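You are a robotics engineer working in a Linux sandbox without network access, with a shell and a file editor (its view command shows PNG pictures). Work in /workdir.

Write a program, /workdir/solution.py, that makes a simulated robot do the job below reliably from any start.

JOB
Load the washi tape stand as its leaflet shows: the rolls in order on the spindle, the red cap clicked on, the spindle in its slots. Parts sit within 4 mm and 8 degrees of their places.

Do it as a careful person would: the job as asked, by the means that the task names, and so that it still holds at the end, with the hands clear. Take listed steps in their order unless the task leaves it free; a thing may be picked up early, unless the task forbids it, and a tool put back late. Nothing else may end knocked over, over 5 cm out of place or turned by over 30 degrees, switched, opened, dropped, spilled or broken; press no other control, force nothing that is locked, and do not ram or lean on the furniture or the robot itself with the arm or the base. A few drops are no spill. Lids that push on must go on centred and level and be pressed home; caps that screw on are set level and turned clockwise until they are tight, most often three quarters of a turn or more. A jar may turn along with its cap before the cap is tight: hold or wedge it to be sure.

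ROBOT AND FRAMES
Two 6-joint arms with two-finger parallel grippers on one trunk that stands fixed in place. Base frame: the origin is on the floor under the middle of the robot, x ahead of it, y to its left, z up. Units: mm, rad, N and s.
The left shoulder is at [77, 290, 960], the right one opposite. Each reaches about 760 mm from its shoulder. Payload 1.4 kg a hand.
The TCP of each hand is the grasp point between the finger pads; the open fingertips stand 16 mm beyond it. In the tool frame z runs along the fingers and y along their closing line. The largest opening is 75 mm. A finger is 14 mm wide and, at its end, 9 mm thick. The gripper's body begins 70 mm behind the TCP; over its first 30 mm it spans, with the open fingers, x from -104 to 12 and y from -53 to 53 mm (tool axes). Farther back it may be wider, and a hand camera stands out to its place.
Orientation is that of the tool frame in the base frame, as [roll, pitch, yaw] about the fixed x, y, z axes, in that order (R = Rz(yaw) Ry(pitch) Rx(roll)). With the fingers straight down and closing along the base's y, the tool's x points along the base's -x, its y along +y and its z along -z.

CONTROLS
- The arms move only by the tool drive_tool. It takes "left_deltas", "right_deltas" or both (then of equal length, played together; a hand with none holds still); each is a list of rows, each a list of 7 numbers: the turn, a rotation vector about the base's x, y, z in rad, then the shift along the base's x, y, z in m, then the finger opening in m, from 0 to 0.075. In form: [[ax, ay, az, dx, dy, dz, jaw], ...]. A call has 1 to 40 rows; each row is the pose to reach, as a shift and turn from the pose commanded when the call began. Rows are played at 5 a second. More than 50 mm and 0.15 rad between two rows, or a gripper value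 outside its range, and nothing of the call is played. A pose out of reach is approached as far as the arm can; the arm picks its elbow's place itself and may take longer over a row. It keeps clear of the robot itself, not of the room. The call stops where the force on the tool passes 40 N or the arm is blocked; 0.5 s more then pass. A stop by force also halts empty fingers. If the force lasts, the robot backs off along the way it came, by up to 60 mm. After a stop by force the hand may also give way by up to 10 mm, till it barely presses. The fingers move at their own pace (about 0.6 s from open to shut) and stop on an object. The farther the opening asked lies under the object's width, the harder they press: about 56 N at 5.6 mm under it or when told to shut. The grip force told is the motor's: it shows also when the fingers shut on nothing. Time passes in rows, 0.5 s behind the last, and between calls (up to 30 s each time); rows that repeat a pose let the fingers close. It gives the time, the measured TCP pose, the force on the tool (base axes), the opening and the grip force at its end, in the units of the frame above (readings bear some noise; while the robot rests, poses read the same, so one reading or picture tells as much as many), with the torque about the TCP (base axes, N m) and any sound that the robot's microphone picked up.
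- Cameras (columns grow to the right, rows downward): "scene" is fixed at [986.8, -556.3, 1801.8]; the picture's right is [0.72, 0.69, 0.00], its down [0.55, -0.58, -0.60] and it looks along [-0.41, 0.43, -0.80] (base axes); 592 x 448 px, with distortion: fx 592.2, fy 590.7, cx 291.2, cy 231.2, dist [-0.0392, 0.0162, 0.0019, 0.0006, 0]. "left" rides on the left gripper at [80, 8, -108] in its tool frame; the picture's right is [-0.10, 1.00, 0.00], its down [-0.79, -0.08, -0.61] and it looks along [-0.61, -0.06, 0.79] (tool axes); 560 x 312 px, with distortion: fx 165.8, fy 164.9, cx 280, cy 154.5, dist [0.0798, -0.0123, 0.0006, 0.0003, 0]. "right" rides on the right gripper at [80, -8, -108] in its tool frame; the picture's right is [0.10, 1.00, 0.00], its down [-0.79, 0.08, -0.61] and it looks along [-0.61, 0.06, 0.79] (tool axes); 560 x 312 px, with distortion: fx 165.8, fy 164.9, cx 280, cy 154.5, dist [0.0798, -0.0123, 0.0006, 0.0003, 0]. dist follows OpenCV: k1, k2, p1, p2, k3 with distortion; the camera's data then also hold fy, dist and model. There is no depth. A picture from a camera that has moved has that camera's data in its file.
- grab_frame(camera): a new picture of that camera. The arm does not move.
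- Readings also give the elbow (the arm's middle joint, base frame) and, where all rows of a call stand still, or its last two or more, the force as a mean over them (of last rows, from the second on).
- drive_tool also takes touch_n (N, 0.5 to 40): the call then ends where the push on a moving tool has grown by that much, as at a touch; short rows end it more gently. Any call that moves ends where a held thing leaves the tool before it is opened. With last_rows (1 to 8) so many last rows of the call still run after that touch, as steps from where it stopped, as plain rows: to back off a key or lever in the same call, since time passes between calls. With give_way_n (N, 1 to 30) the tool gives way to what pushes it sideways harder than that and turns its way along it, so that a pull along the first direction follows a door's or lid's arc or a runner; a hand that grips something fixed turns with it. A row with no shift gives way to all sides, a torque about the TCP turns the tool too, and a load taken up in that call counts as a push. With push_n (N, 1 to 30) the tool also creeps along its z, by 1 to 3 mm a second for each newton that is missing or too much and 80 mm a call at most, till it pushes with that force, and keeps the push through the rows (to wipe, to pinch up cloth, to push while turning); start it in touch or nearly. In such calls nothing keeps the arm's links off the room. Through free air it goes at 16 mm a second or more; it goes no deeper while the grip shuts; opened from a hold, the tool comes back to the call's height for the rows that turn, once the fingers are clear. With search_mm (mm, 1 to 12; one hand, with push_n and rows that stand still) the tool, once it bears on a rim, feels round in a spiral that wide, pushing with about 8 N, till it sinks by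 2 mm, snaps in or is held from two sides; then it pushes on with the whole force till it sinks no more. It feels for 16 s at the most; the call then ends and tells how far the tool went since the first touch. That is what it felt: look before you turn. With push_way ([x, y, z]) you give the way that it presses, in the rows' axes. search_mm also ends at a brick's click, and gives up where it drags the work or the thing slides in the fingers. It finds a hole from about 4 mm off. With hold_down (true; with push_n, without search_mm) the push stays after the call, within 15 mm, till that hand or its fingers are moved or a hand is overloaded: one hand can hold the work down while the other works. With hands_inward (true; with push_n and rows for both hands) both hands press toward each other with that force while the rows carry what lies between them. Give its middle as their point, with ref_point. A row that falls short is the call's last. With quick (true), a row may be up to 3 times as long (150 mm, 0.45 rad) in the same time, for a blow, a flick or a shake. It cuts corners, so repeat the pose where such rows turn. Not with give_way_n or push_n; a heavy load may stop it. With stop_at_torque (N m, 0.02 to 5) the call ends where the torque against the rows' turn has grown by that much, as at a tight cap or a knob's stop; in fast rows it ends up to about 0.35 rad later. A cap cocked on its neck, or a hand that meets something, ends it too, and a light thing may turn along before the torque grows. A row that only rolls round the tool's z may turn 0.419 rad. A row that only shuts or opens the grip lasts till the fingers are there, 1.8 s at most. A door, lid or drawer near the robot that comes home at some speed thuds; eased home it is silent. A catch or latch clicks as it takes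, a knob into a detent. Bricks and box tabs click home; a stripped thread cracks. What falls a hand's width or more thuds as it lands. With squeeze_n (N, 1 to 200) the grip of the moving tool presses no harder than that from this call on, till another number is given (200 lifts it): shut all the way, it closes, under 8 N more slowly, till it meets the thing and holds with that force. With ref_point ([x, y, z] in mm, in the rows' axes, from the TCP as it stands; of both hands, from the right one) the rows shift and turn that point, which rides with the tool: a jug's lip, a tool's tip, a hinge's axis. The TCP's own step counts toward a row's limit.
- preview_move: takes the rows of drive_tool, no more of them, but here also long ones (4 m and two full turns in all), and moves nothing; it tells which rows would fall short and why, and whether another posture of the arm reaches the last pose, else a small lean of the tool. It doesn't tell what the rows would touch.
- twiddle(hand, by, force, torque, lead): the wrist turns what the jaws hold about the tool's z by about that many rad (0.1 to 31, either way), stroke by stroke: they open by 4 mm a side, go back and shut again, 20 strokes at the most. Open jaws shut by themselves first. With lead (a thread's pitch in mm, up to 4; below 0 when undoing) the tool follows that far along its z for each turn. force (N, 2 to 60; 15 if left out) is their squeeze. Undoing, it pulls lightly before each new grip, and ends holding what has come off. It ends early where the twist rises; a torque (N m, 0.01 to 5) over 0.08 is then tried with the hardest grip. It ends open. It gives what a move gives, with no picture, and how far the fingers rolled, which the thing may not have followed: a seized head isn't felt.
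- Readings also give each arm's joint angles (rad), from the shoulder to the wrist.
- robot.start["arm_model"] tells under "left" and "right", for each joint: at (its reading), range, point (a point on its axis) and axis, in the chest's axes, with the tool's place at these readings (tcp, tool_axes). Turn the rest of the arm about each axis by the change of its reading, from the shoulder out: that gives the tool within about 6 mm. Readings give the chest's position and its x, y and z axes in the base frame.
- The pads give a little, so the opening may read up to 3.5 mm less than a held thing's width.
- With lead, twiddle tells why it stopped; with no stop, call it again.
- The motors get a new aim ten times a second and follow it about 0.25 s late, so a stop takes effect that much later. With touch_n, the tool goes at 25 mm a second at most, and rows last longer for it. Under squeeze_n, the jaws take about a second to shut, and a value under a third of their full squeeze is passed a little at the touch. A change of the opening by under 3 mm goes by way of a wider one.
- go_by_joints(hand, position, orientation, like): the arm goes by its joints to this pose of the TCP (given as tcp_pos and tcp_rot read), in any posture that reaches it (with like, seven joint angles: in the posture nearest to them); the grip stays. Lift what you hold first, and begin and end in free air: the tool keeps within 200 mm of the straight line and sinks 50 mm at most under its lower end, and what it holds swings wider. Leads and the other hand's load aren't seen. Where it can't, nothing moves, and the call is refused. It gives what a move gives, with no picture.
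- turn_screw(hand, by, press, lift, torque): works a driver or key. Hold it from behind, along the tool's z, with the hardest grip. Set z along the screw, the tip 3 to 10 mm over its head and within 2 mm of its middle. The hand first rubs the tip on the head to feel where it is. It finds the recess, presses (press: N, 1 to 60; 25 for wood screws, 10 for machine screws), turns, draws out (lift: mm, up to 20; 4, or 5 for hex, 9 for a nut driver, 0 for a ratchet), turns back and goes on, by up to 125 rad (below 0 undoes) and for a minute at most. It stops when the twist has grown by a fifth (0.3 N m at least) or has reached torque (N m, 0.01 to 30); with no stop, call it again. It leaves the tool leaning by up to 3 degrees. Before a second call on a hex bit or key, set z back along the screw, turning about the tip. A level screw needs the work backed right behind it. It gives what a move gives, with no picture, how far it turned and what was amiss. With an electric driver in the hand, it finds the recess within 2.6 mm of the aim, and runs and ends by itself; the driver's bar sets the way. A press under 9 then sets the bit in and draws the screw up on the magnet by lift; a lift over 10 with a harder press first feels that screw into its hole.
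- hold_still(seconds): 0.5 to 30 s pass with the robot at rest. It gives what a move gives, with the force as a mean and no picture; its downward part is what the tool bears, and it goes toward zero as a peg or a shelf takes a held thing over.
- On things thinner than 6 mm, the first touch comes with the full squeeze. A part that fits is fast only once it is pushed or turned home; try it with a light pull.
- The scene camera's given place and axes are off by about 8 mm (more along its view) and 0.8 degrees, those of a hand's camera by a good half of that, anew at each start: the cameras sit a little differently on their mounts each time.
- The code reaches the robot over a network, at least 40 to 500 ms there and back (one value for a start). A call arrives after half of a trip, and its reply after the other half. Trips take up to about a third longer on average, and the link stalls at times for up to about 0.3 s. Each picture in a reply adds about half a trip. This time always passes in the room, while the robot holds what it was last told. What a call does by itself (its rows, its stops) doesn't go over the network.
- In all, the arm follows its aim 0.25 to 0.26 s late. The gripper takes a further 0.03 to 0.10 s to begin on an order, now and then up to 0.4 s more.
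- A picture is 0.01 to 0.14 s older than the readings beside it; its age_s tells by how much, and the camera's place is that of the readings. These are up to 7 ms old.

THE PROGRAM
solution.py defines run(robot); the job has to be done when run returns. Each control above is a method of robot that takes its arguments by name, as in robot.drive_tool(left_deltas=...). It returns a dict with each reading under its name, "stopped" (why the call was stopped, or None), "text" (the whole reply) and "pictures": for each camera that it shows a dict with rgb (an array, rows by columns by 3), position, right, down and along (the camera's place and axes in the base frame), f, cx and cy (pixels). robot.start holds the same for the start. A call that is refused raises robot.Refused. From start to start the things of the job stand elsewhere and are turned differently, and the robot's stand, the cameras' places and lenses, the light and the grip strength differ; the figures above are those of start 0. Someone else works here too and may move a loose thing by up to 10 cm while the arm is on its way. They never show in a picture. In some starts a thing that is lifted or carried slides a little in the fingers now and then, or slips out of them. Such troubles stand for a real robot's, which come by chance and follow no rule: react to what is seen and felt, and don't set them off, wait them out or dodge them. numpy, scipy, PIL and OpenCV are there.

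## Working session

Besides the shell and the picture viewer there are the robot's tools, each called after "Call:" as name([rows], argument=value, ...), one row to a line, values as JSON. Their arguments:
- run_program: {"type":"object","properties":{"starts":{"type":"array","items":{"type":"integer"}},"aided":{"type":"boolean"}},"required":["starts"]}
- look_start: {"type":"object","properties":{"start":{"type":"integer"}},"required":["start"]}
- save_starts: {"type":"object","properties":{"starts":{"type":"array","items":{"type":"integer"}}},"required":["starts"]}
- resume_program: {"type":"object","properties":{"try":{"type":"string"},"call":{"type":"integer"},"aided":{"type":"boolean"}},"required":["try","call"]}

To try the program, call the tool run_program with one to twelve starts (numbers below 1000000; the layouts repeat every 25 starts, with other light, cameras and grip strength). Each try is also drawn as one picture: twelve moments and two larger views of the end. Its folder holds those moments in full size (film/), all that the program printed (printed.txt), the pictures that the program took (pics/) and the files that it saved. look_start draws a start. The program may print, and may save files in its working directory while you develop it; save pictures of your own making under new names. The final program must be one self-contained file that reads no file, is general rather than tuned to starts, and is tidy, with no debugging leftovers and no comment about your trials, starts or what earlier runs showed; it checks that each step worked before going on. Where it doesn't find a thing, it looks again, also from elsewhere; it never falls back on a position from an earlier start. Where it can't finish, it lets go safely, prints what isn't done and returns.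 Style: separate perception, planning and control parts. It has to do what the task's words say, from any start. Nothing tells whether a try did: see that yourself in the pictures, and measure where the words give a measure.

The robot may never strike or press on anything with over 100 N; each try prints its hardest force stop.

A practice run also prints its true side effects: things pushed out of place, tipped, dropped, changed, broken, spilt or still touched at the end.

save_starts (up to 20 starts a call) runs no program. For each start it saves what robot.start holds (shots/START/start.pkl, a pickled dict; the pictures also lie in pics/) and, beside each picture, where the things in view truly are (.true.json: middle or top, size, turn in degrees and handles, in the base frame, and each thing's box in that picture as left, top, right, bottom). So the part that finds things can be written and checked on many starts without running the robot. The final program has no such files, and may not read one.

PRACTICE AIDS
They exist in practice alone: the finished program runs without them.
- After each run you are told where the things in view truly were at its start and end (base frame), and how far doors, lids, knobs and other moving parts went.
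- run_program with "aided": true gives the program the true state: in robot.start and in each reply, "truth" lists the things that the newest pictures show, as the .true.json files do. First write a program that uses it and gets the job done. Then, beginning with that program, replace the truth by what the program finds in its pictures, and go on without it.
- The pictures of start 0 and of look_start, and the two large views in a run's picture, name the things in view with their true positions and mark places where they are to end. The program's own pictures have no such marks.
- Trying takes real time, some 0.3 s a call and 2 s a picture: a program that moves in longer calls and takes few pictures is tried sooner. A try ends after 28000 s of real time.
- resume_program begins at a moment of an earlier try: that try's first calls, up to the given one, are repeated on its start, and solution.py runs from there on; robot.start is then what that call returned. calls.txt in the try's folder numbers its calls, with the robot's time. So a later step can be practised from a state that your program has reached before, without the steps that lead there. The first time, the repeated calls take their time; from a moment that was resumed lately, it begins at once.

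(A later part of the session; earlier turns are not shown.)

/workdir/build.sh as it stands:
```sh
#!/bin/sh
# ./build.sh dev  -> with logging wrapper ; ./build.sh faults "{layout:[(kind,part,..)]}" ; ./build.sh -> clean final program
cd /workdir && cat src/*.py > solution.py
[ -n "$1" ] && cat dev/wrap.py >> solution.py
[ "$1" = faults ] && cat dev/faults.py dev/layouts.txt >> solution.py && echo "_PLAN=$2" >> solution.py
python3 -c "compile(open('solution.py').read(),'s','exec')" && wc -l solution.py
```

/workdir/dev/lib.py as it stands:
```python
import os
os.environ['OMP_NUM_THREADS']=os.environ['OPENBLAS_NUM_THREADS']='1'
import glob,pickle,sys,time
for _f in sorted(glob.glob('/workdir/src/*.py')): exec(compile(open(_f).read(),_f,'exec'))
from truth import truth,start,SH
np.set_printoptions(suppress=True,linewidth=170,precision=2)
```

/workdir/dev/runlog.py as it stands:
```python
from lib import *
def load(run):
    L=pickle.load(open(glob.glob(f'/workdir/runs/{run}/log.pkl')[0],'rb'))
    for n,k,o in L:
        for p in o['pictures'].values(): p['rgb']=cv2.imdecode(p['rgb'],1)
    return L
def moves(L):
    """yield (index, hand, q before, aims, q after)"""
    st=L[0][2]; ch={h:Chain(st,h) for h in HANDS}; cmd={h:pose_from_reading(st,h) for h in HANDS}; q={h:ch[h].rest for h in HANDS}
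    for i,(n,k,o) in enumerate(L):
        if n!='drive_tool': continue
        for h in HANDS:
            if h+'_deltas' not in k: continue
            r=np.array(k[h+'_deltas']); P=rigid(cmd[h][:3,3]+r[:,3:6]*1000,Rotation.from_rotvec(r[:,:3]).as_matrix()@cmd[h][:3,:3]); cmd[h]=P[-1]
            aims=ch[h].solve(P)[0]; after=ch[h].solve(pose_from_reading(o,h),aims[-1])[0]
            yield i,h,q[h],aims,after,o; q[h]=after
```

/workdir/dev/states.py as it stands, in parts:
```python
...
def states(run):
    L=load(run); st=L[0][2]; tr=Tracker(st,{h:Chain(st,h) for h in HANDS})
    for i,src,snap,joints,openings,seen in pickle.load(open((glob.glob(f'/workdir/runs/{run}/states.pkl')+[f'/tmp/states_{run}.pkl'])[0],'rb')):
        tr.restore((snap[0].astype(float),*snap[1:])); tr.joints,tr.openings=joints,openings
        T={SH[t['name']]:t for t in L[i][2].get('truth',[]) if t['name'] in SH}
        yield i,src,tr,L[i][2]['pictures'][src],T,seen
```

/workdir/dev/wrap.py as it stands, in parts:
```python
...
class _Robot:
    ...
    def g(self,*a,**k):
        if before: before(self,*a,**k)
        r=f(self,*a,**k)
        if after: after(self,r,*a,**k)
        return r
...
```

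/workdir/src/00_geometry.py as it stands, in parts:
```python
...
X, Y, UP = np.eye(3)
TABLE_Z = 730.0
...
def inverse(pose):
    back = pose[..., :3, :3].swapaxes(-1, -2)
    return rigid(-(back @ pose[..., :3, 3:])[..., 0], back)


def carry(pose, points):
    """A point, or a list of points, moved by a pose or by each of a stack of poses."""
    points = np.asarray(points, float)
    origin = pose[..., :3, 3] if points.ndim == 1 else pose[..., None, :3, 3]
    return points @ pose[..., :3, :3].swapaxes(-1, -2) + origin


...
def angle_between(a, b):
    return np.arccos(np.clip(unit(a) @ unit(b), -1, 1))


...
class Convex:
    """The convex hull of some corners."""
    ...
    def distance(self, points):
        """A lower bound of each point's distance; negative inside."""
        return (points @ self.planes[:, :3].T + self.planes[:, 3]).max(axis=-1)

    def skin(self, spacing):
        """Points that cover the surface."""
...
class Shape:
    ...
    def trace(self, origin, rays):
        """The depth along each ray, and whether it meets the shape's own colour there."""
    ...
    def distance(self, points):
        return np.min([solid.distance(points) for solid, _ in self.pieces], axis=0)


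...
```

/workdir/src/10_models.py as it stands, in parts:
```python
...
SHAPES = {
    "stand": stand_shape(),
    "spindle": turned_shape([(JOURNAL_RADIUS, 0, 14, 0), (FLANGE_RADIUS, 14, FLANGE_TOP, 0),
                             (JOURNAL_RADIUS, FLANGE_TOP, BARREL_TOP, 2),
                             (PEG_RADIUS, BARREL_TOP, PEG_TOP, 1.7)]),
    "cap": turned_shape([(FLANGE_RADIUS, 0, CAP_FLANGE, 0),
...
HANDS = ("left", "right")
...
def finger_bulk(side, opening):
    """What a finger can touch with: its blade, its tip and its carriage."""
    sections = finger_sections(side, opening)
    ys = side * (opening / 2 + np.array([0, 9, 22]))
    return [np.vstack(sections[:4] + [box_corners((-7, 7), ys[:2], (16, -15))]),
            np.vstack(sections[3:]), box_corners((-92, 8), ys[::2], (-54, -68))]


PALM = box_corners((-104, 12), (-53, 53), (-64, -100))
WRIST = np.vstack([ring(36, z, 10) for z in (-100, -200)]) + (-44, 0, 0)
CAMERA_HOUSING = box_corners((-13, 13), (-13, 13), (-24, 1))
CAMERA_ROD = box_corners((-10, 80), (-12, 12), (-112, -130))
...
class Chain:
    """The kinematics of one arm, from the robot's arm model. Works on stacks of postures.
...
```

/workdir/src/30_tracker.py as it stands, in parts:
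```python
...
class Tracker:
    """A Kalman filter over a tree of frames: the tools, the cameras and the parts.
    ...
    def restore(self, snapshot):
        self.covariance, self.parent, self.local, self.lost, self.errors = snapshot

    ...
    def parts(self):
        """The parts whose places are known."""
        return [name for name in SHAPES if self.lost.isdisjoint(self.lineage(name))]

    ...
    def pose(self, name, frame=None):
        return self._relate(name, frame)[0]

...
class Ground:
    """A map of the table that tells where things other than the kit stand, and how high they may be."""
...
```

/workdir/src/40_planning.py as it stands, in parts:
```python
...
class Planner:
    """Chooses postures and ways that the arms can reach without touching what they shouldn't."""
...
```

View /workdir/pics/a.png

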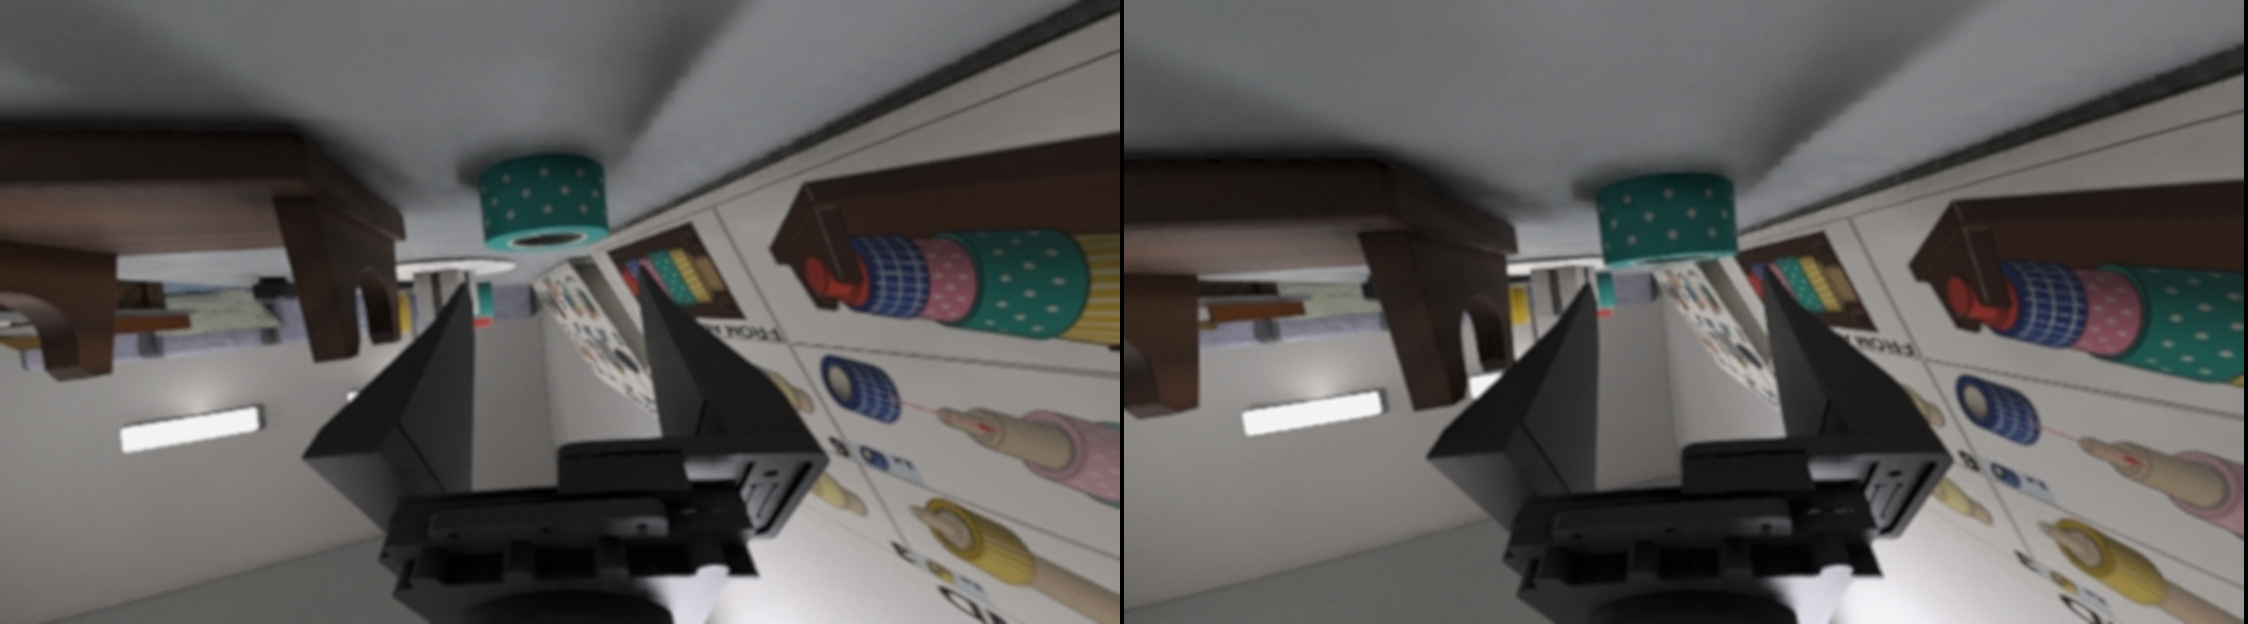

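View /workdir/runs/022_start45/film/05_162s.png

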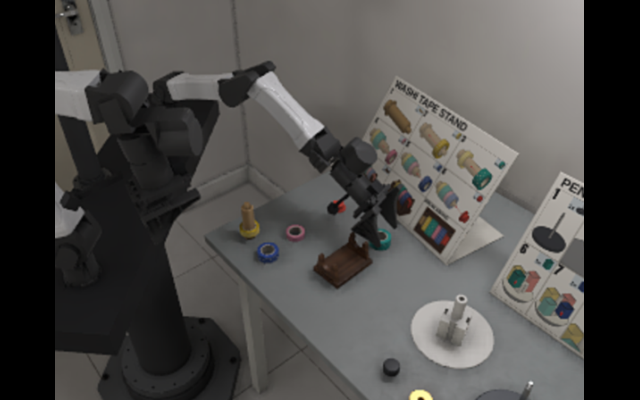

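```bash
cd /workdir; cat dev/states.py; cat > dev/t_gap.py <<'E'
import sys; sys.path.insert(0,'dev')
from runlog import *
run=sys.argv[1]; L=load(run); S=pickle.load(open(f'runs/{run}/states.pkl','rb'))
st=L[0][2]; ch={h:Chain(st,h) for h in HANDS}; tr=Tracker(st,ch)
for idx,src,snap,j,op,seen in S:
    if str(idx) in sys.argv[2:]:
        tr.restore((snap[0].astype(float),*snap[1:])); tr.joints,tr.openings=j,op; pl=Planner(tr,Ground())
        hand=src; T=tr.pose(hand); o=op[hand]
        print(idx,hand,T[:3,3],'tilt',np.degrees(angle_between(T[:3,2],-UP)))
        sets={'palm':Convex(PALM).skin(3),'wrist':Convex(WRIST).skin(10),'rod':Convex(CAMERA_ROD).skin(5),'cam':carry(tr.pose(hand+' camera',hand),Convex(CAMERA_HOUSING).skin(4))}
        for s in(-1,1):
            for k,c in enumerate(finger_bulk(s,o)): sets[f'f{s}.{k}']=Convex(c).skin(3)
        for k,p in sets.items():
            P=carry(T,p); g={n:SHAPES[n].distance(carry(inverse(tr.pose(n)),P)).min() for n in tr.parts()}; g['table']=P[:,2].min()-TABLE_Z
            print('   ',k,{n:round(v,1) for n,v in g.items() if v<35})
E
OMP_NUM_THREADS=1 python3 dev/t_gap.py 022_start45 55 57 60 63
```

```text
from runlog import *
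def states(run):
    L=load(run); st=L[0][2]; tr=Tracker(st,{h:Chain(st,h) for h in HANDS})
    for i,src,snap,joints,openings,seen in pickle.load(open((glob.glob(f'/workdir/runs/{run}/states.pkl')+[f'/tmp/states_{run}.pkl'])[0],'rb')):
        tr.restore((snap[0].astype(float),*snap[1:])); tr.joints,tr.openings=joints,openings
        T={SH[t['name']]:t for t in L[i][2].get('truth',[]) if t['name'] in SH}
        yield i,src,tr,L[i][2]['pictures'][src],T,seen
55 left [655.92 -21.09 782.87] tilt 53.84847251727804
    palm {'stand': np.float64(25.4)}
    wrist {}
    rod {}
    cam {'cap': np.float64(19.0), 'table': np.float64(34.9)}
    f-1.0 {'stand': np.float64(17.9), 'teal': np.float64(13.3)}
    f-1.1 {'stand': np.float64(6.9), 'teal': np.float64(31.4)}
    f-1.2 {'stand': np.float64(16.5)}
    f1.0 {'teal': np.float64(13.4)}
    f1.1 {'teal': np.float64(31.5)}
    f1.2 {}
57 left [664.73 -25.96 773.73] tilt 56.68665794484042
    palm {'stand': np.float64(13.8)}
    wrist {}
    rod {'cap': np.float64(27.8)}
    cam {'cap': np.float64(12.1), 'table': np.float64(17.9)}
    f-1.0 {'stand': np.float64(19.9), 'teal': np.float64(11.9), 'table': np.float64(28.8)}
    f-1.1 {'stand': np.float64(2.2), 'teal': np.float64(21.1)}
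    f-1.2 {'stand': np.float64(5.4)}
    f1.0 {'teal': np.float64(12.0), 'table': np.float64(29.3)}
    f1.1 {'teal': np.float64(21.0)}
    f1.2 {}
60 left [666.26 -28.57 771.81] tilt 56.23507753715423
    palm {'stand': np.float64(11.7)}
    wrist {}
    rod {'cap': np.float64(28.8)}
    cam {'cap': np.float64(12.8), 'table': np.float64(17.3)}
    f-1.0 {'stand': np.float64(19.0), 'teal': np.float64(12.9), 'table': np.float64(26.9)}
    f-1.1 {'stand': np.float64(1.2), 'teal': np.float64(19.4)}
    f-1.2 {'stand': np.float64(3.0)}
    f1.0 {'teal': np.float64(10.9), 'table': np.float64(27.2)}
    f1.1 {'teal': np.float64(19.0)}
    f1.2 {}
63 left [666.84 -28.74 771.74] tilt 56.26109146613174
    palm {'stand': np.float64(10.8)}
    wrist {}
    rod {'cap': np.float64(29.2)}
    cam {'cap': np.float64(13.0), 'table': np.float64(17.2)}
    f-1.0 {'stand': np.float64(19.1), 'teal': np.float64(12.8), 'table': np.float64(26.7)}
    f-1.1 {'stand': np.float64(1.2), 'teal': np.float64(19.1)}
    f-1.2 {'stand': np.float64(2.7)}
    f1.0 {'teal': np.float64(11.1), 'table': np.float64(27.3)}
    f1.1 {'teal': np.float64(18.9)}
    f1.2 {}
```

```bash
cd /workdir; ./build.sh faults "{0:[('drop','yellow',0.5),('drop','cap',0.6)],1:[('turn','teal',90,0)],2:[('turn','cap',180,0)],3:[('turn','cap',90,90)],4:[('drop','spindle',0.5)],5:[('knock','pink')],6:[('drop','spindle',0.9)],7:[('drop','blue',0.95)],8:[('drop','spindle',0.2)],10:[('turn','yellow',90,90),('drop','pink',0.8)]}"
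```

```text
2351 solution.py
```

Call:
run_program(starts=[0,1,2,3,4,5,6,7,8,10], aided=true)

```text
start 0: the program ran to its end; ended at 560 s after 279 calls; force stops 0; side effects: none; picture: runs/023_start0/film.png
truly, at the start (base frame, mm): tape stand middle [509.0, -90.0, 761.0], turned 178.0 degrees; tape spindle middle [476.0, 54.0, 783.0], turned 178.0 degrees; yellow washi tape roll middle [597.0, 11.0, 737.0], turned -17.0 degrees; teal washi tape roll middle [689.0, -110.0, 742.0], turned 11.0 degrees; pink washi tape roll middle [342.0, 104.0, 737.0], turned -126.0 degrees; blue washi tape roll middle [374.0, -152.0, 740.0], turned 57.0 degrees; spindle cap middle [367.0, -20.0, 739.0], turned 53.0 degrees; tape stand leaflet middle [588.0, 284.0, 863.0], turned -11.0 degrees
truly, at the end (base frame, mm): tape stand middle [509.0, -90.0, 761.0], turned 178.0 degrees; tape spindle middle [513.0, -90.0, 776.0], turned 88.0 degrees; yellow washi tape roll middle [540.0, -91.0, 775.0], turned -91.0 degrees; teal washi tape roll middle [520.0, -90.0, 775.0], turned -92.0 degrees; pink washi tape roll middle [499.0, -89.0, 775.0], turned 88.0 degrees; blue washi tape roll middle [481.0, -89.0, 775.0], turned 88.0 degrees; spindle cap middle [462.0, -88.0, 776.0], turned -92.0 degrees; tape stand leaflet middle [588.0, 284.0, 863.0], turned -11.0 degrees
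Setback: the left arm did not get there: injected drop
Setback: the left arm did not get there: injected drop
Setback: the cap is not where it should be
Setback: the cap is not where it should be
Setback: the cap is not where it should be
Setback: the cap is not where it should be
Setback: the cap is not where it should be
Setback: the cap is not where it should be
Done: the rolls and the cap are on the spindle, and it lies in the stand.
calls 280 pics 121 real 927 cpu 191 t 560.1

start 1: the program ran to its end; ended at 465 s after 198 calls; force stops 0; side effects: none; picture: runs/023_start1/film.png
truly, at the start (base frame, mm): tape stand middle [477.0, -5.0, 761.0], turned 13.0 degrees; tape spindle middle [453.0, 179.0, 783.0], turned 52.0 degrees; yellow washi tape roll middle [531.0, 105.0, 737.0], turned -133.0 degrees; teal washi tape roll middle [553.0, -135.0, 742.0], turned 77.0 degrees; pink washi tape roll middle [622.0, 12.0, 737.0], turned 117.0 degrees; blue washi tape roll middle [391.0, 120.0, 740.0], turned -97.0 degrees; spindle cap middle [417.0, 252.0, 739.0], turned -104.0 degrees; tape stand leaflet middle [750.0, 290.0, 863.0], turned -30.0 degrees
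truly, at the end (base frame, mm): tape stand middle [477.0, -5.0, 761.0], turned 13.0 degrees; tape spindle middle [479.0, -4.0, 776.0], turned 103.0 degrees; yellow washi tape roll middle [507.0, 2.0, 775.0], turned -77.0 degrees; teal washi tape roll middle [486.0, -3.0, 775.0], turned 104.0 degrees; pink washi tape roll middle [466.0, -8.0, 775.0], turned -77.0 degrees; blue washi tape roll middle [449.0, -12.0, 775.0], turned 103.0 degrees; spindle cap middle [430.0, -16.0, 776.0], turned -77.0 degrees
Setback: the right arm did not get there: injected drop
Done: the rolls and the cap are on the spindle, and it lies in the stand.
calls 199 pics 75 real 760 cpu 112 t 464.0

start 2: the program ran to its end; ended at 367 s after 194 calls; force stops 0; side effects: none; picture: runs/023_start2/film.png
truly, at the start (base frame, mm): tape stand middle [363.0, 210.0, 761.0], turned -175.0 degrees; tape spindle middle [559.0, 162.0, 783.0], turned 142.0 degrees; yellow washi tape roll middle [348.0, -184.0, 737.0], turned 150.0 degrees; teal washi tape roll middle [358.0, -55.0, 742.0], turned 25.0 degrees; pink washi tape roll middle [357.0, 48.0, 737.0], turned -42.0 degrees; blue washi tape roll middle [476.0, 48.0, 740.0], turned -165.0 degrees; spindle cap middle [417.0, 124.0, 739.0], turned 156.0 degrees; carousel knob middle [355.0, -245.0, 743.0], turned -90.0 degrees; bearing ring middle [350.0, -325.0, 734.0], turned -90.0 degrees; carousel turntable middle [515.0, -265.0, 786.0], turned -70.0 degrees
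truly, at the end (base frame, mm): tape stand middle [363.0, 210.0, 761.0], turned -175.0 degrees; tape spindle middle [366.0, 210.0, 776.0], turned 95.0 degrees; yellow washi tape roll middle [394.0, 212.0, 775.0], turned 95.0 degrees; teal washi tape roll middle [374.0, 210.0, 775.0], turned -85.0 degrees; pink washi tape roll middle [352.0, 208.0, 775.0], turned -85.0 degrees; blue washi tape roll middle [335.0, 207.0, 775.0], turned 95.0 degrees; spindle cap middle [316.0, 205.0, 776.0], turned 95.0 degrees; bearing ring middle [350.0, -325.0, 734.0], turned -90.0 degrees; carousel knob middle [355.0, -245.0, 743.0], turned -90.0 degrees; carousel foot middle [430.0, -460.0, 805.0], turned -90.0 degrees; carousel turntable middle [515.0, -265.0, 786.0], turned -70.0 degrees; yellow pen cup middle [370.0, -582.0, 774.0], turned -98.0 degrees
Setback: the left arm did not get there: it is out of reach
Done: the rolls and the cap are on the spindle, and it lies in the stand.
calls 195 pics 71 real 621 cpu 75 t 366.4

start 3: the program ran to its end; ended at 307 s after 162 calls; force stops 0; side effects: none; picture: runs/023_start3/film.png
truly, at the start (base frame, mm): tape stand middle [525.0, 16.0, 761.0], turned -44.0 degrees; tape spindle middle [502.0, 186.0, 783.0], turned -69.0 degrees; yellow washi tape roll middle [405.0, 209.0, 737.0], turned -1.0 degrees; teal washi tape roll middle [383.0, 41.0, 742.0], turned 175.0 degrees; pink washi tape roll middle [326.0, 107.0, 737.0], turned 78.0 degrees; blue washi tape roll middle [261.0, 186.0, 740.0], turned 77.0 degrees; spindle cap middle [341.0, 260.0, 739.0], turned -136.0 degrees; tape stand leaflet middle [653.0, 333.0, 863.0], turned -45.0 degrees; carousel knob middle [601.0, -170.0,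 743.0], turned -45.0 degrees
truly, at the end (base frame, mm): tape stand middle [525.0, 16.0, 761.0], turned -44.0 degrees; tape spindle middle [528.0, 13.0, 776.0], turned 46.0 degrees; yellow washi tape roll middle [548.0, -7.0, 775.0], turned 46.0 degrees; teal washi tape roll middle [533.0, 7.0, 775.0], turned -134.0 degrees; pink washi tape roll middle [518.0, 23.0, 775.0], turned -134.0 degrees; blue washi tape roll middle [505.0, 35.0, 775.0], turned -134.0 degrees; spindle cap middle [491.0, 48.0, 776.0], turned -134.0 degrees; tape stand leaflet middle [653.0, 333.0, 863.0], turned -45.0 degrees
Setback: the left arm did not get there: it is out of reach
Done: the rolls and the cap are on the spindle, and it lies in the stand.
calls 163 pics 64 real 554 cpu 77 t 307.1

start 4: the program ran to its end; ended at 414 s after 199 calls; force stops 0; side effects: none; picture: runs/023_start4/film.png
truly, at the start (base frame, mm): tape stand middle [457.0, 90.0, 761.0], turned -15.0 degrees; tape spindle middle [527.0, -164.0, 783.0], turned -155.0 degrees; yellow washi tape roll middle [600.0, 108.0, 737.0], turned 124.0 degrees; teal washi tape roll middle [384.0, -92.0, 742.0], turned 145.0 degrees; pink washi tape roll middle [573.0, -101.0, 737.0], turned 167.0 degrees; blue washi tape roll middle [329.0, 51.0, 740.0], turned 40.0 degrees; spindle cap middle [407.0, 215.0, 739.0], turned 123.0 degrees; tape stand leaflet middle [717.0, 225.0, 863.0], turned -42.0 degrees; carousel knob middle [636.0, -276.0, 743.0], turned -45.0 degrees; bearing ring middle [689.0, -336.0, 734.0], turned -45.0 degrees
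truly, at the end (base frame, mm): tape stand middle [457.0, 90.0, 761.0], turned -15.0 degrees; tape spindle middle [461.0, 88.0, 776.0], turned -105.0 degrees; yellow washi tape roll middle [488.0, 81.0, 775.0], turned 75.0 degrees; teal washi tape roll middle [468.0, 86.0, 775.0], turned -105.0 degrees; pink washi tape roll middle [449.0, 92.0, 775.0], turned -105.0 degrees; blue washi tape roll middle [432.0, 96.0, 775.0], turned 75.0 degrees; spindle cap middle [412.0, 101.0, 776.0], turned 75.0 degrees
Setback: the right arm did not get there: injected drop
Done: the rolls and the cap are on the spindle, and it lies in the stand.
calls 200 pics 76 real 730 cpu 108 t 413.6

start 5: the program ran to its end; ended at 337 s after 164 calls; force stops 0; side effects: none; picture: runs/023_start5/film.png
truly, at the start (base frame, mm): tape stand middle [464.0, 260.0, 761.0], turned 147.0 degrees; tape spindle middle [495.0, -61.0, 783.0], turned -127.0 degrees; yellow washi tape roll middle [475.0, 43.0, 737.0], turned 77.0 degrees; teal washi tape roll middle [564.0, 11.0, 742.0], turned -162.0 degrees; pink washi tape roll middle [675.0, 63.0, 737.0], turned 100.0 degrees; blue washi tape roll middle [565.0, 143.0, 740.0], turned -109.0 degrees; spindle cap middle [393.0, 17.0, 739.0], turned -104.0 degrees
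truly, at the end (base frame, mm): tape stand middle [464.0, 260.0, 761.0], turned 147.0 degrees; tape spindle middle [467.0, 258.0, 776.0], turned 57.0 degrees; yellow washi tape roll middle [490.0, 243.0, 775.0], turned -123.0 degrees; teal washi tape roll middle [472.0, 254.0, 775.0], turned -123.0 degrees; pink washi tape roll middle [455.0, 266.0, 775.0], turned -123.0 degrees; blue washi tape roll middle [441.0, 275.0, 775.0], turned -123.0 degrees; spindle cap middle [425.0, 285.0, 776.0], turned 56.0 degrees
Setback: the left arm did not get there: it is out of reach
Done: the rolls and the cap are on the spindle, and it lies in the stand.
calls 165 pics 64 real 574 cpu 79 t 336.9

start 6: the program ran to its end; ended at 388 s after 175 calls; force stops 0; side effects: none; picture: runs/023_start6/film.png
truly, at the start (base frame, mm): tape stand middle [474.0, 72.0, 761.0], turned -179.0 degrees; tape spindle middle [372.0, 4.0, 783.0], turned -87.0 degrees; yellow washi tape roll middle [632.0, 75.0, 737.0], turned -52.0 degrees; teal washi tape roll middle [519.0, -102.0, 742.0], turned 122.0 degrees; pink washi tape roll middle [577.0, 134.0, 737.0], turned 49.0 degrees; blue washi tape roll middle [511.0, 206.0, 740.0], turned 139.0 degrees; spindle cap middle [316.0, 218.0, 739.0], turned -36.0 degrees; tape stand leaflet middle [703.0, 310.0, 863.0], turned -51.0 degrees; carousel knob middle [601.0, -170.0, 743.0], turned -45.0 degrees
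truly, at the end (base frame, mm): tape stand middle [474.0, 72.0, 761.0], turned -179.0 degrees; tape spindle middle [478.0, 72.0, 776.0], turned -89.0 degrees; yellow washi tape roll middle [506.0, 72.0, 775.0], turned 91.0 degrees; teal washi tape roll middle [486.0, 72.0, 775.0], turned 91.0 degrees; pink washi tape roll middle [466.0, 72.0, 775.0], turned -89.0 degrees; blue washi tape roll middle [448.0, 71.0, 775.0], turned 91.0 degrees; spindle cap middle [427.0, 71.0, 776.0], turned -89.0 degrees
Setback: the left arm did not get there: injected drop
Done: the rolls and the cap are on the spindle, and it lies in the stand.
calls 176 pics 67 real 633 cpu 90 t 387.7

start 7: the program ran to its end; ended at 293 s after 115 calls; force stops 0; side effects: none; picture: runs/023_start7/film.png
truly, at the start (base frame, mm): tape stand middle [473.0, -34.0, 761.0], turned -90.0 degrees; tape spindle middle [466.0, 112.0, 783.0], turned 179.0 degrees; yellow washi tape roll middle [379.0, -153.0, 737.0], turned 113.0 degrees; teal washi tape roll middle [574.0, -151.0, 742.0], turned 85.0 degrees; pink washi tape roll middle [555.0, 107.0, 737.0], turned -99.0 degrees; blue washi tape roll middle [426.0, 197.0, 740.0], turned -47.0 degrees; spindle cap middle [382.0, 77.0, 739.0], turned 88.0 degrees; carousel knob middle [405.0, -295.0, 743.0], turned -90.0 degrees; bearing ring middle [400.0, -375.0, 734.0], turned -90.0 degrees; carousel turntable middle [565.0, -315.0, 786.0], turned -70.0 degrees
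truly, at the end (base frame, mm): tape stand middle [473.0, -34.0, 761.0], turned -90.0 degrees; tape spindle middle [466.0, 112.0, 783.0], turned 178.0 degrees; yellow washi tape roll middle [465.0, 111.0, 755.0], turned 140.0 degrees; teal washi tape roll middle [465.0, 112.0, 775.0], turned 116.0 degrees; pink washi tape roll middle [467.0, 111.0, 795.0], turned -109.0 degrees; blue washi tape roll middle [464.0, 117.0, 827.0], turned -45.0 degrees; spindle cap middle [382.0, 77.0, 739.0], turned 88.0 degrees; carousel knob middle [405.0, -295.0, 743.0], turned -90.0 degrees; bearing ring middle [400.0, -375.0, 734.0], turned -90.0 degrees; carousel foot middle [480.0, -510.0, 805.0], turned -90.0 degrees; carousel turntable middle [565.0, -315.0, 786.0], turned -70.0 degrees; yellow pen cup middle [420.0, -632.0, 774.0], turned -98.0 degrees
Setback: the yellow moved
Setback: the left arm did not get there: injected drop
Setback: no way found to take the spindle to its place
Setback: no way found to take the spindle to its place
Setback: no way found to take the spindle to its place
Not done: the blue onto the spindle, the cap onto the spindle, the spindle into the stand
calls 116 pics 46 real 473 cpu 111 t 293.1

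start 8: the program ran to its end; ended at 656 s after 299 calls; force stops 0; side effects: none; picture: runs/023_start8/film.png
truly, at the start (base frame, mm): tape stand middle [513.0, 42.0, 761.0], turned -126.0 degrees; tape spindle middle [340.0, 42.0, 783.0], turned -16.0 degrees; yellow washi tape roll middle [606.0, -2.0, 737.0], turned 164.0 degrees; teal washi tape roll middle [448.0, -109.0, 742.0], turned 150.0 degrees; pink washi tape roll middle [524.0, -149.0, 737.0], turned -144.0 degrees; blue washi tape roll middle [433.0, 126.0, 740.0], turned -179.0 degrees; spindle cap middle [542.0, 181.0, 739.0], turned 26.0 degrees
truly, at the end (base frame, mm): tape stand middle [513.0, 47.0, 761.0], turned -129.0 degrees; tape spindle middle [423.0, -104.0, 783.0], turned -20.0 degrees; yellow washi tape roll middle [423.0, -103.0, 755.0], turned 152.0 degrees; teal washi tape roll middle [422.0, -104.0, 775.0], turned 159.0 degrees; pink washi tape roll middle [422.0, -104.0, 795.0], turned -94.0 degrees; blue washi tape roll middle [422.0, -104.0, 813.0], turned 172.0 degrees; spindle cap middle [423.0, -104.0, 834.0], turned -7.0 degrees; tape stand leaflet middle [743.0, 207.0, 863.0], turned -50.0 degrees
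Setback: the blue moved
Setback: the right arm did not get there: injected drop
Setback: the spindle is not where it should be
Setback: the spindle is not where it should be
Setback: the spindle is not where it should be
Setback: the spindle is not where it should be
Setback: the spindle is not where it should be
Setback: the stand moved
Setback: the right arm did not get there: it is out of reach
Setback: the right arm did not get there: it is out of reach
Setback: the right arm did not get there: right hand out of reach, approached as far as the arm can
Setback: the right arm did not get there: right hand out of reach, approached as far as the arm can
Setback: the right arm did not get there: right hand out of reach, approached as far as the arm can
Setback: the right arm did not get there: right hand out of reach, approached as far as the arm can
Setback: the right arm did not get there: right hand out of reach, approached as far as the arm can
Setback: the right arm did not get there: right hand out of reach, approached as far as the arm can
Setback: the right arm did not get there: right hand out of reach, approached as far as the arm can
Setback: the right arm did not get there: right hand out of reach, approached as far as the arm can
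Setback: the right arm did not get there: right hand out of reach, approached as far as the arm can
Setback: the right arm did not get there: right hand out of reach, approached as far as the arm can
Setback: the right arm did not get there: right hand out of reach, approached as far as the arm can
Setback: the right arm did not get there: right hand out of reach, approached as far as the arm can
Setback: the right arm did not get there: right hand out of reach, approached as far as the arm can
Setback: the right arm did not get there: right hand out of reach, approached as far as the arm can
Not done: the spindle into the stand
calls 286 pics 138 real 1232 cpu 242 t 655.4

start 10: the program ran to its end; ended at 525 s after 200 calls; force stops 0; side effects: none; picture: runs/023_start10/film.png
truly, at the start (base frame, mm): tape stand middle [545.0, 152.0, 761.0], turned -43.0 degrees; tape spindle middle [433.0, 55.0, 783.0], turned -180.0 degrees; yellow washi tape roll middle [636.0, 50.0, 737.0], turned -90.0 degrees; teal washi tape roll middle [524.0, 17.0, 742.0], turned -148.0 degrees; pink washi tape roll middle [538.0, -89.0, 737.0], turned -13.0 degrees; blue washi tape roll middle [377.0, 167.0, 740.0], turned -29.0 degrees; spindle cap middle [514.0, 270.0, 739.0], turned -131.0 degrees; tape stand leaflet middle [702.0, 321.0, 863.0], turned -38.0 degrees; carousel knob middle [636.0, -205.0, 743.0], turned -45.0 degrees
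truly, at the end (base frame, mm): tape stand middle [545.0, 152.0, 761.0], turned -43.0 degrees; tape spindle middle [547.0, 150.0, 776.0], turned -133.0 degrees; yellow washi tape roll middle [567.0, 131.0, 775.0], turned 47.0 degrees; teal washi tape roll middle [552.0, 145.0, 775.0], turned 46.0 degrees; pink washi tape roll middle [536.0, 159.0, 775.0], turned -136.0 degrees; blue washi tape roll middle [524.0, 171.0, 775.0], turned 47.0 degrees; spindle cap middle [510.0, 184.0, 776.0], turned -133.0 degrees
Setback: the left arm did not get there: stopped in row 40 (left hand): the held thing left the tool; the commanded pose is now the measured one
Setback: the right arm did not get there: injected drop
Done: the rolls and the cap are on the spindle, and it lies in the stand.
calls 201 pics 76 real 812 cpu 111 t 524.1
```

```bash
cd /workdir; cat > dev/tr.sh <<'E'
#!/bin/sh
# tr.sh run from to
awk -v a=$2 -v b=$3 '{ i=substr($1,2)+0; if (i>=a && i<=b) print }' /workdir/runs/$1/trace.txt | sed 's/ F \[.*//' | cut -c1-${4:-190}
E
chmod +x dev/tr.sh; for s in 0 1 2 3 4 5 6 7 8 10; do echo "== $s"; grep -E "FAULT|SURVEY|SETBACK|find|ODD" runs/023_start$s/trace.txt | cut -c1-170 | head -24; done
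```

```text
== 0
[0] SURVEY st(503, -93, 760) sp(472, 51, 783) ca(362, -21, 738) ye(593, 6, 737) te(684, -115, 742) pi(337, 102, 737) bl(368, -154, 739) lost 
[3]   find stand  False [505. -95. 730.]
[6]   find stand  False [505. -94. 730.]
[8]   find stand  False [505. -95. 730.]
[11]   find stand  False [505. -95. 730.]
[14]   find stand  False [505. -95. 730.]
[15] FAULT drop yellow [597.   6. 816.]
[16]    ODD drive_tool None {'heard': 'thud'}
[17] SETBACK the left arm did not get there: injected drop
[21]   find yellow tumbled True [596.   5. 730.]
[21] SURVEY st(506, -94, 760) sp(474, 49, 783) ca(365, -23, 738) ye(596, 5, 737) te(686, -116, 742) pi(340, 100, 737) bl(371, -156, 739) lost 
[23]   find stand  False [506. -95. 730.]
[27]   find stand  False [506. -95. 730.]
[29]   find stand  False [506. -95. 730.]
[32]   find stand  False [506. -95. 730.]
[139] FAULT drop cap [453.  34. 895.]
[140]    ODD drive_tool None {'heard': 'thud'}
[141] SETBACK the left arm did not get there: injected drop
[145]   find cap tumbled True [460. -23. 730.]
[145] SURVEY st(505, -96, 760) sp(474, 47, 783) ca(460, -23, 738) lost 
[154] SETBACK the cap is not where it should be
[159] SURVEY st(506, -96, 760) sp(475, 48, 783) ca(461, -22, 738) lost 
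[166] SETBACK the cap is not where it should be
[171] SURVEY st(507, -96, 761) sp(475, 48, 783) ca(461, -22, 738) lost 
== 1
[0] SURVEY st(474, -6, 760) sp(451, 178, 783) ca(415, 252, 739) ye(529, 103, 737) te(551, -137, 742) pi(620, 8, 737) bl(389, 119, 739) lost 
[42] FAULT turn teal -60 30 5.062647989131305
[45] SETBACK the right arm did not get there: injected drop
[49]   find teal tumbled True [ 593. -108.  754.]
[49] SURVEY st(474, -12, 760) sp(454, 172, 783) ca(417, 246, 739) te(591, -95, 753)/90 pi(620, 1, 737) bl(391, 113, 740) lost 
[168]    ODD drive_tool None {'heard': 'snap'}
== 2
[0] SURVEY st(364, 213, 761) sp(560, 164, 783) ca(418, 126, 738) ye(349, -181, 737) te(359, -52, 742) pi(358, 50, 737) bl(477, 51, 739) lost 
[134] SETBACK the left arm did not get there: it is out of reach
[139] SURVEY st(366, 209, 760) sp(561, 161, 783) lost 
[155]    ODD drive_tool None {'heard': 'snap'}
== 3
[0] SURVEY st(519, 11, 760) sp(496, 182, 783) ca(334, 256, 739) ye(399, 205, 737) te(376, 37, 742) pi(320, 103, 737) bl(253, 182, 739) lost 
[103] SETBACK the left arm did not get there: it is out of reach
[108] SURVEY st(511, 18, 760) sp(485, 188, 782) lost 
[123]    ODD drive_tool None {'heard': 'snap'}
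== 4
[0] SURVEY st(469, 91, 761) sp(533, -164, 783) ca(421, 218, 739) ye(612, 106, 737) te(391, -88, 742) pi(581, -102, 737) bl(339, 55, 739) lost 
[135]    ODD drive_tool None {'heard': 'snap'}
[152] FAULT drop spindle [525. -75. 814.]
[154] SETBACK the right arm did not get there: injected drop
[158]   find spindle tumbled True [499. -63. 755.]
[158] SURVEY st(467, 80, 761) sp(457, -28, 754)/91 lost 
== 5
[0] SURVEY st(464, 263, 760) sp(500, -58, 783) ca(396, 18, 738) ye(477, 45, 737) te(567, 14, 742) pi(679, 68, 737) bl(568, 147, 739) lost 
[50] SETBACK the left arm did not get there: it is out of reach
[55] SURVEY st(468, 281, 761) sp(509, -39, 783) ca(404, 34, 739) pi(686, 91, 737) bl(573, 167, 739) lost 
[130]    ODD drive_tool None {'heard': 'snap'}
== 6
[0] SURVEY st(487, 77, 760) sp(385, 8, 783) ca(328, 223, 738) ye(646, 81, 737) te(533, -97, 742) pi(591, 140, 737) bl(524, 212, 739) lost 
[127]    ODD drive_tool None {'heard': 'snap'}
[141] FAULT drop spindle [326. 222. 771.]
[143] SETBACK the left arm did not get there: injected drop
[147]   find spindle tumbled True [308. 189. 756.]
[147] SURVEY st(491, 75, 760) sp(285, 139, 754)/91 lost 
== 7
[0] SURVEY st(467, -32, 761) sp(459, 114, 783) ca(375, 77, 739) ye(375, -152, 737) te(570, -148, 742) pi(548, 110, 737) bl(418, 198, 739) lost 
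[3]   find yellow  True [ 380. -207.  730.]
[3] SETBACK the yellow moved
[8] SURVEY st(469, -31, 761) sp(461, 113, 783) ca(377, 78, 739) ye(383, -206, 737) te(572, -149, 742) pi(550, 110, 737) bl(420, 199, 739) lost 
[99] FAULT drop blue [456. 132. 862.]
[101] SETBACK the left arm did not get there: injected drop
[105] SURVEY st(469, -23, 761) sp(458, 122, 783) ca(376, 85, 739) bl(457, 127, 826)/28 lost 
[105] SETBACK no way found to take the spindle to its place
[109] SURVEY st(469, -23, 761) sp(458, 122, 783) ca(375, 85, 739) bl(456, 127, 826)/29 lost 
[109] SETBACK no way found to take the spindle to its place
[113] SURVEY st(469, -23, 761) sp(459, 122, 783) ca(376, 85, 739) bl(457, 127, 826)/29 lost 
[113] SETBACK no way found to take the spindle to its place
== 8
[0] SURVEY st(521, 42, 760) sp(348, 43, 783) ca(552, 181, 738) ye(614, -3, 737) te(455, -109, 742) pi(532, -150, 737) bl(441, 127, 739) lost 
[75]   find blue  True [439. 182. 730.]
[75] SETBACK the blue moved
[80] SURVEY st(526, 40, 761) sp(352, 40, 783) ca(556, 179, 739) bl(439, 181, 740) lost 
[103]   find stand  False [526.  41. 730.]
[124]    ODD drive_tool None {'heard': 'snap'}
[140] FAULT drop spindle [353.  40. 792.]
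[142] SETBACK the right arm did not get there: injected drop
[146] SURVEY st(526, 40, 761) lost 
[149] SETBACK the spindle is not where it should be
[154] SURVEY st(526, 41, 761) lost 
[157] SETBACK the spindle is not where it should be
[162] SURVEY st(526, 41, 761) lost 
[165] SETBACK the spindle is not where it should be
[169] SURVEY st(526, 41, 761) lost 
[172] SETBACK the spindle is not where it should be
[176] SURVEY st(526, 41, 760) lost 
[179] SETBACK the spindle is not where it should be
[183] SURVEY st(526, 41, 760) lost 
[190]   find stand  False [527.  41. 730.]
[191]   find stand  True [528.  53. 730.]
[191] SETBACK the stand moved
[196] SURVEY st(526, 47, 760) lost 
[198] SETBACK the right arm did not get there: it is out of reach
== 10
[0] SURVEY st(551, 152, 760) sp(439, 54, 783) ca(519, 270, 738) ye(643, 50, 737) te(530, 16, 742) pi(546, -88, 737) bl(383, 166, 739) lost 
[13]    ODD drive_tool stopped in row 40 (left hand): the held thing left the tool; the commanded pose is now the measured one {'the left forearm leant on something, up t
[13] SETBACK the left arm did not get there: stopped in row 40 (left hand): the held thing left the tool; the commanded pose is now the measured one
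[17]   find yellow tumbled True [472. 261. 726.]
[17] SURVEY st(552, 153, 760) sp(440, 56, 783) ca(520, 271, 738) ye(471, 260, 733) te(531, 19, 742) pi(546, -86, 737) bl(384, 168, 739) lost 
[81] FAULT drop pink [486.   5. 860.]
[82]    ODD drive_tool None {'heard': 'thud'}
[83] SETBACK the right arm did not get there: injected drop
[87]   find pink tumbled True [486.   6. 730.]
[87] SURVEY st(551, 155, 760) sp(440, 55, 783) ca(518, 273, 738) pi(486, 5, 737) bl(383, 168, 739) lost 
[169]    ODD drive_tool None {'heard': 'snap'}
```

```bash
cd /workdir; dev/tr.sh 023_start10 8 22 400; grep -l "leant" runs/*/trace.txt; grep -h "leant" runs/*/trace.txt | cut -c1-400; OMP_NUM_THREADS=1 python3 - <<'E'
import sys; sys.path.insert(0,'dev')
from runlog import *
L=load('023_start10'); print(L[13][2]['text'])
E
```

```text
[8]   glide miss [ 0.8 -1.   1.7] [ 0.1 -0.  -0. ]
[9]   look left  ye92 te90 pi91
[10]   jaw 0 45.7
[11]   glide miss [ 0.1 -0.9 -4.9] [ 0.   0.1 -0.1]
[12]   look left  ye90 te94 pi97 | yellow-spindle [203.5  -5.4 -26.6] tilt 1 grip 35 [ 9. -0. 20.] TRUE [203.  -5. -26.] tilt 0/0
[13]    ODD drive_tool stopped in row 40 (left hand): the held thing left the tool; the commanded pose is now the measured one {'the left forearm leant on something, up to 5 N': '', 'heard': 'thud'}
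[13] SETBACK the left arm did not get there: stopped in row 40 (left hand): the held thing left the tool; the commanded pose is now the measured one
[17]   look scene st91 sp98 ca98 te97 pi93 bl97
[17]   look left  st87 sp95 ca87 te97 pi99 bl93
[17]   look right st70 sp58!0.1 te70 pi66 bl74
[17]   find yellow tumbled True [472. 261. 726.]
[17] SURVEY st(552, 153, 760) sp(440, 56, 783) ca(520, 271, 738) ye(471, 260, 733) te(531, 19, 742) pi(546, -86, 737) bl(384, 168, 739) lost 
[17] PLAN yellow pick 1.7 left 28 [472. 261. 726.] [472. 261. 726.] 
[19]   travel left 4 [463. 261. 783.] miss [-4.6 -0.1 -3.9] [-0.5  0.6 -0.1]
[20]   look left  st68 sp94 ca62 ye96 te90 pi70 bl90
runs/023_start10/trace.txt
[13]    ODD drive_tool stopped in row 40 (left hand): the held thing left the tool; the commanded pose is now the measured one {'the left forearm leant on something, up to 5 N': '', 'heard': 'thud'}
t: 51.0
left_tcp_pos: [444.3, 230.4, 821.8]
left_tcp_rot: [-3.059, -0.914, -1.7]
left_force: [0.1, 0.0, 1.1]
left_moment: [0.0, 0.03, 0.04]
left_gripper_width: 0.0
left_gripper_force: 37.5
left_joint angles: [-0.223, 0.92, 0.0, 1.585, 0.948, 0.693, 1.11]
left_elbow: [285.0, 350.7, 1118.6]
right_tcp_pos: [229.7, -313.3, 1016.6]
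right_tcp_rot: [3.084, 0.113, -2.554]
right_force: [-0.2, -0.2, 0.3]
right_moment: [-0.01, -0.05, 0.01]
right_gripper_width: 74.7
right_gripper_force: 0.1
right_joint angles: [-0.038, -0.293, 0.0, 1.915, 1.463, 1.457, -0.627]
right_elbow: [4.1, -296.4, 1211.2]
left joints allow a turn about the tool's z of: [3.316, -0.873]
the left forearm leant on something, up to 5 N
chest position: [0.2, -0.1, 960.1]
chest axes: [[1.0, 0.0, 0.0001], [0.0, 1.0, 0.0], [-0.0001, 0.0, 1.0]]
heard: thud
stopped in row 40 (left hand): the held thing left the tool; the commanded pose is now the measured one
```

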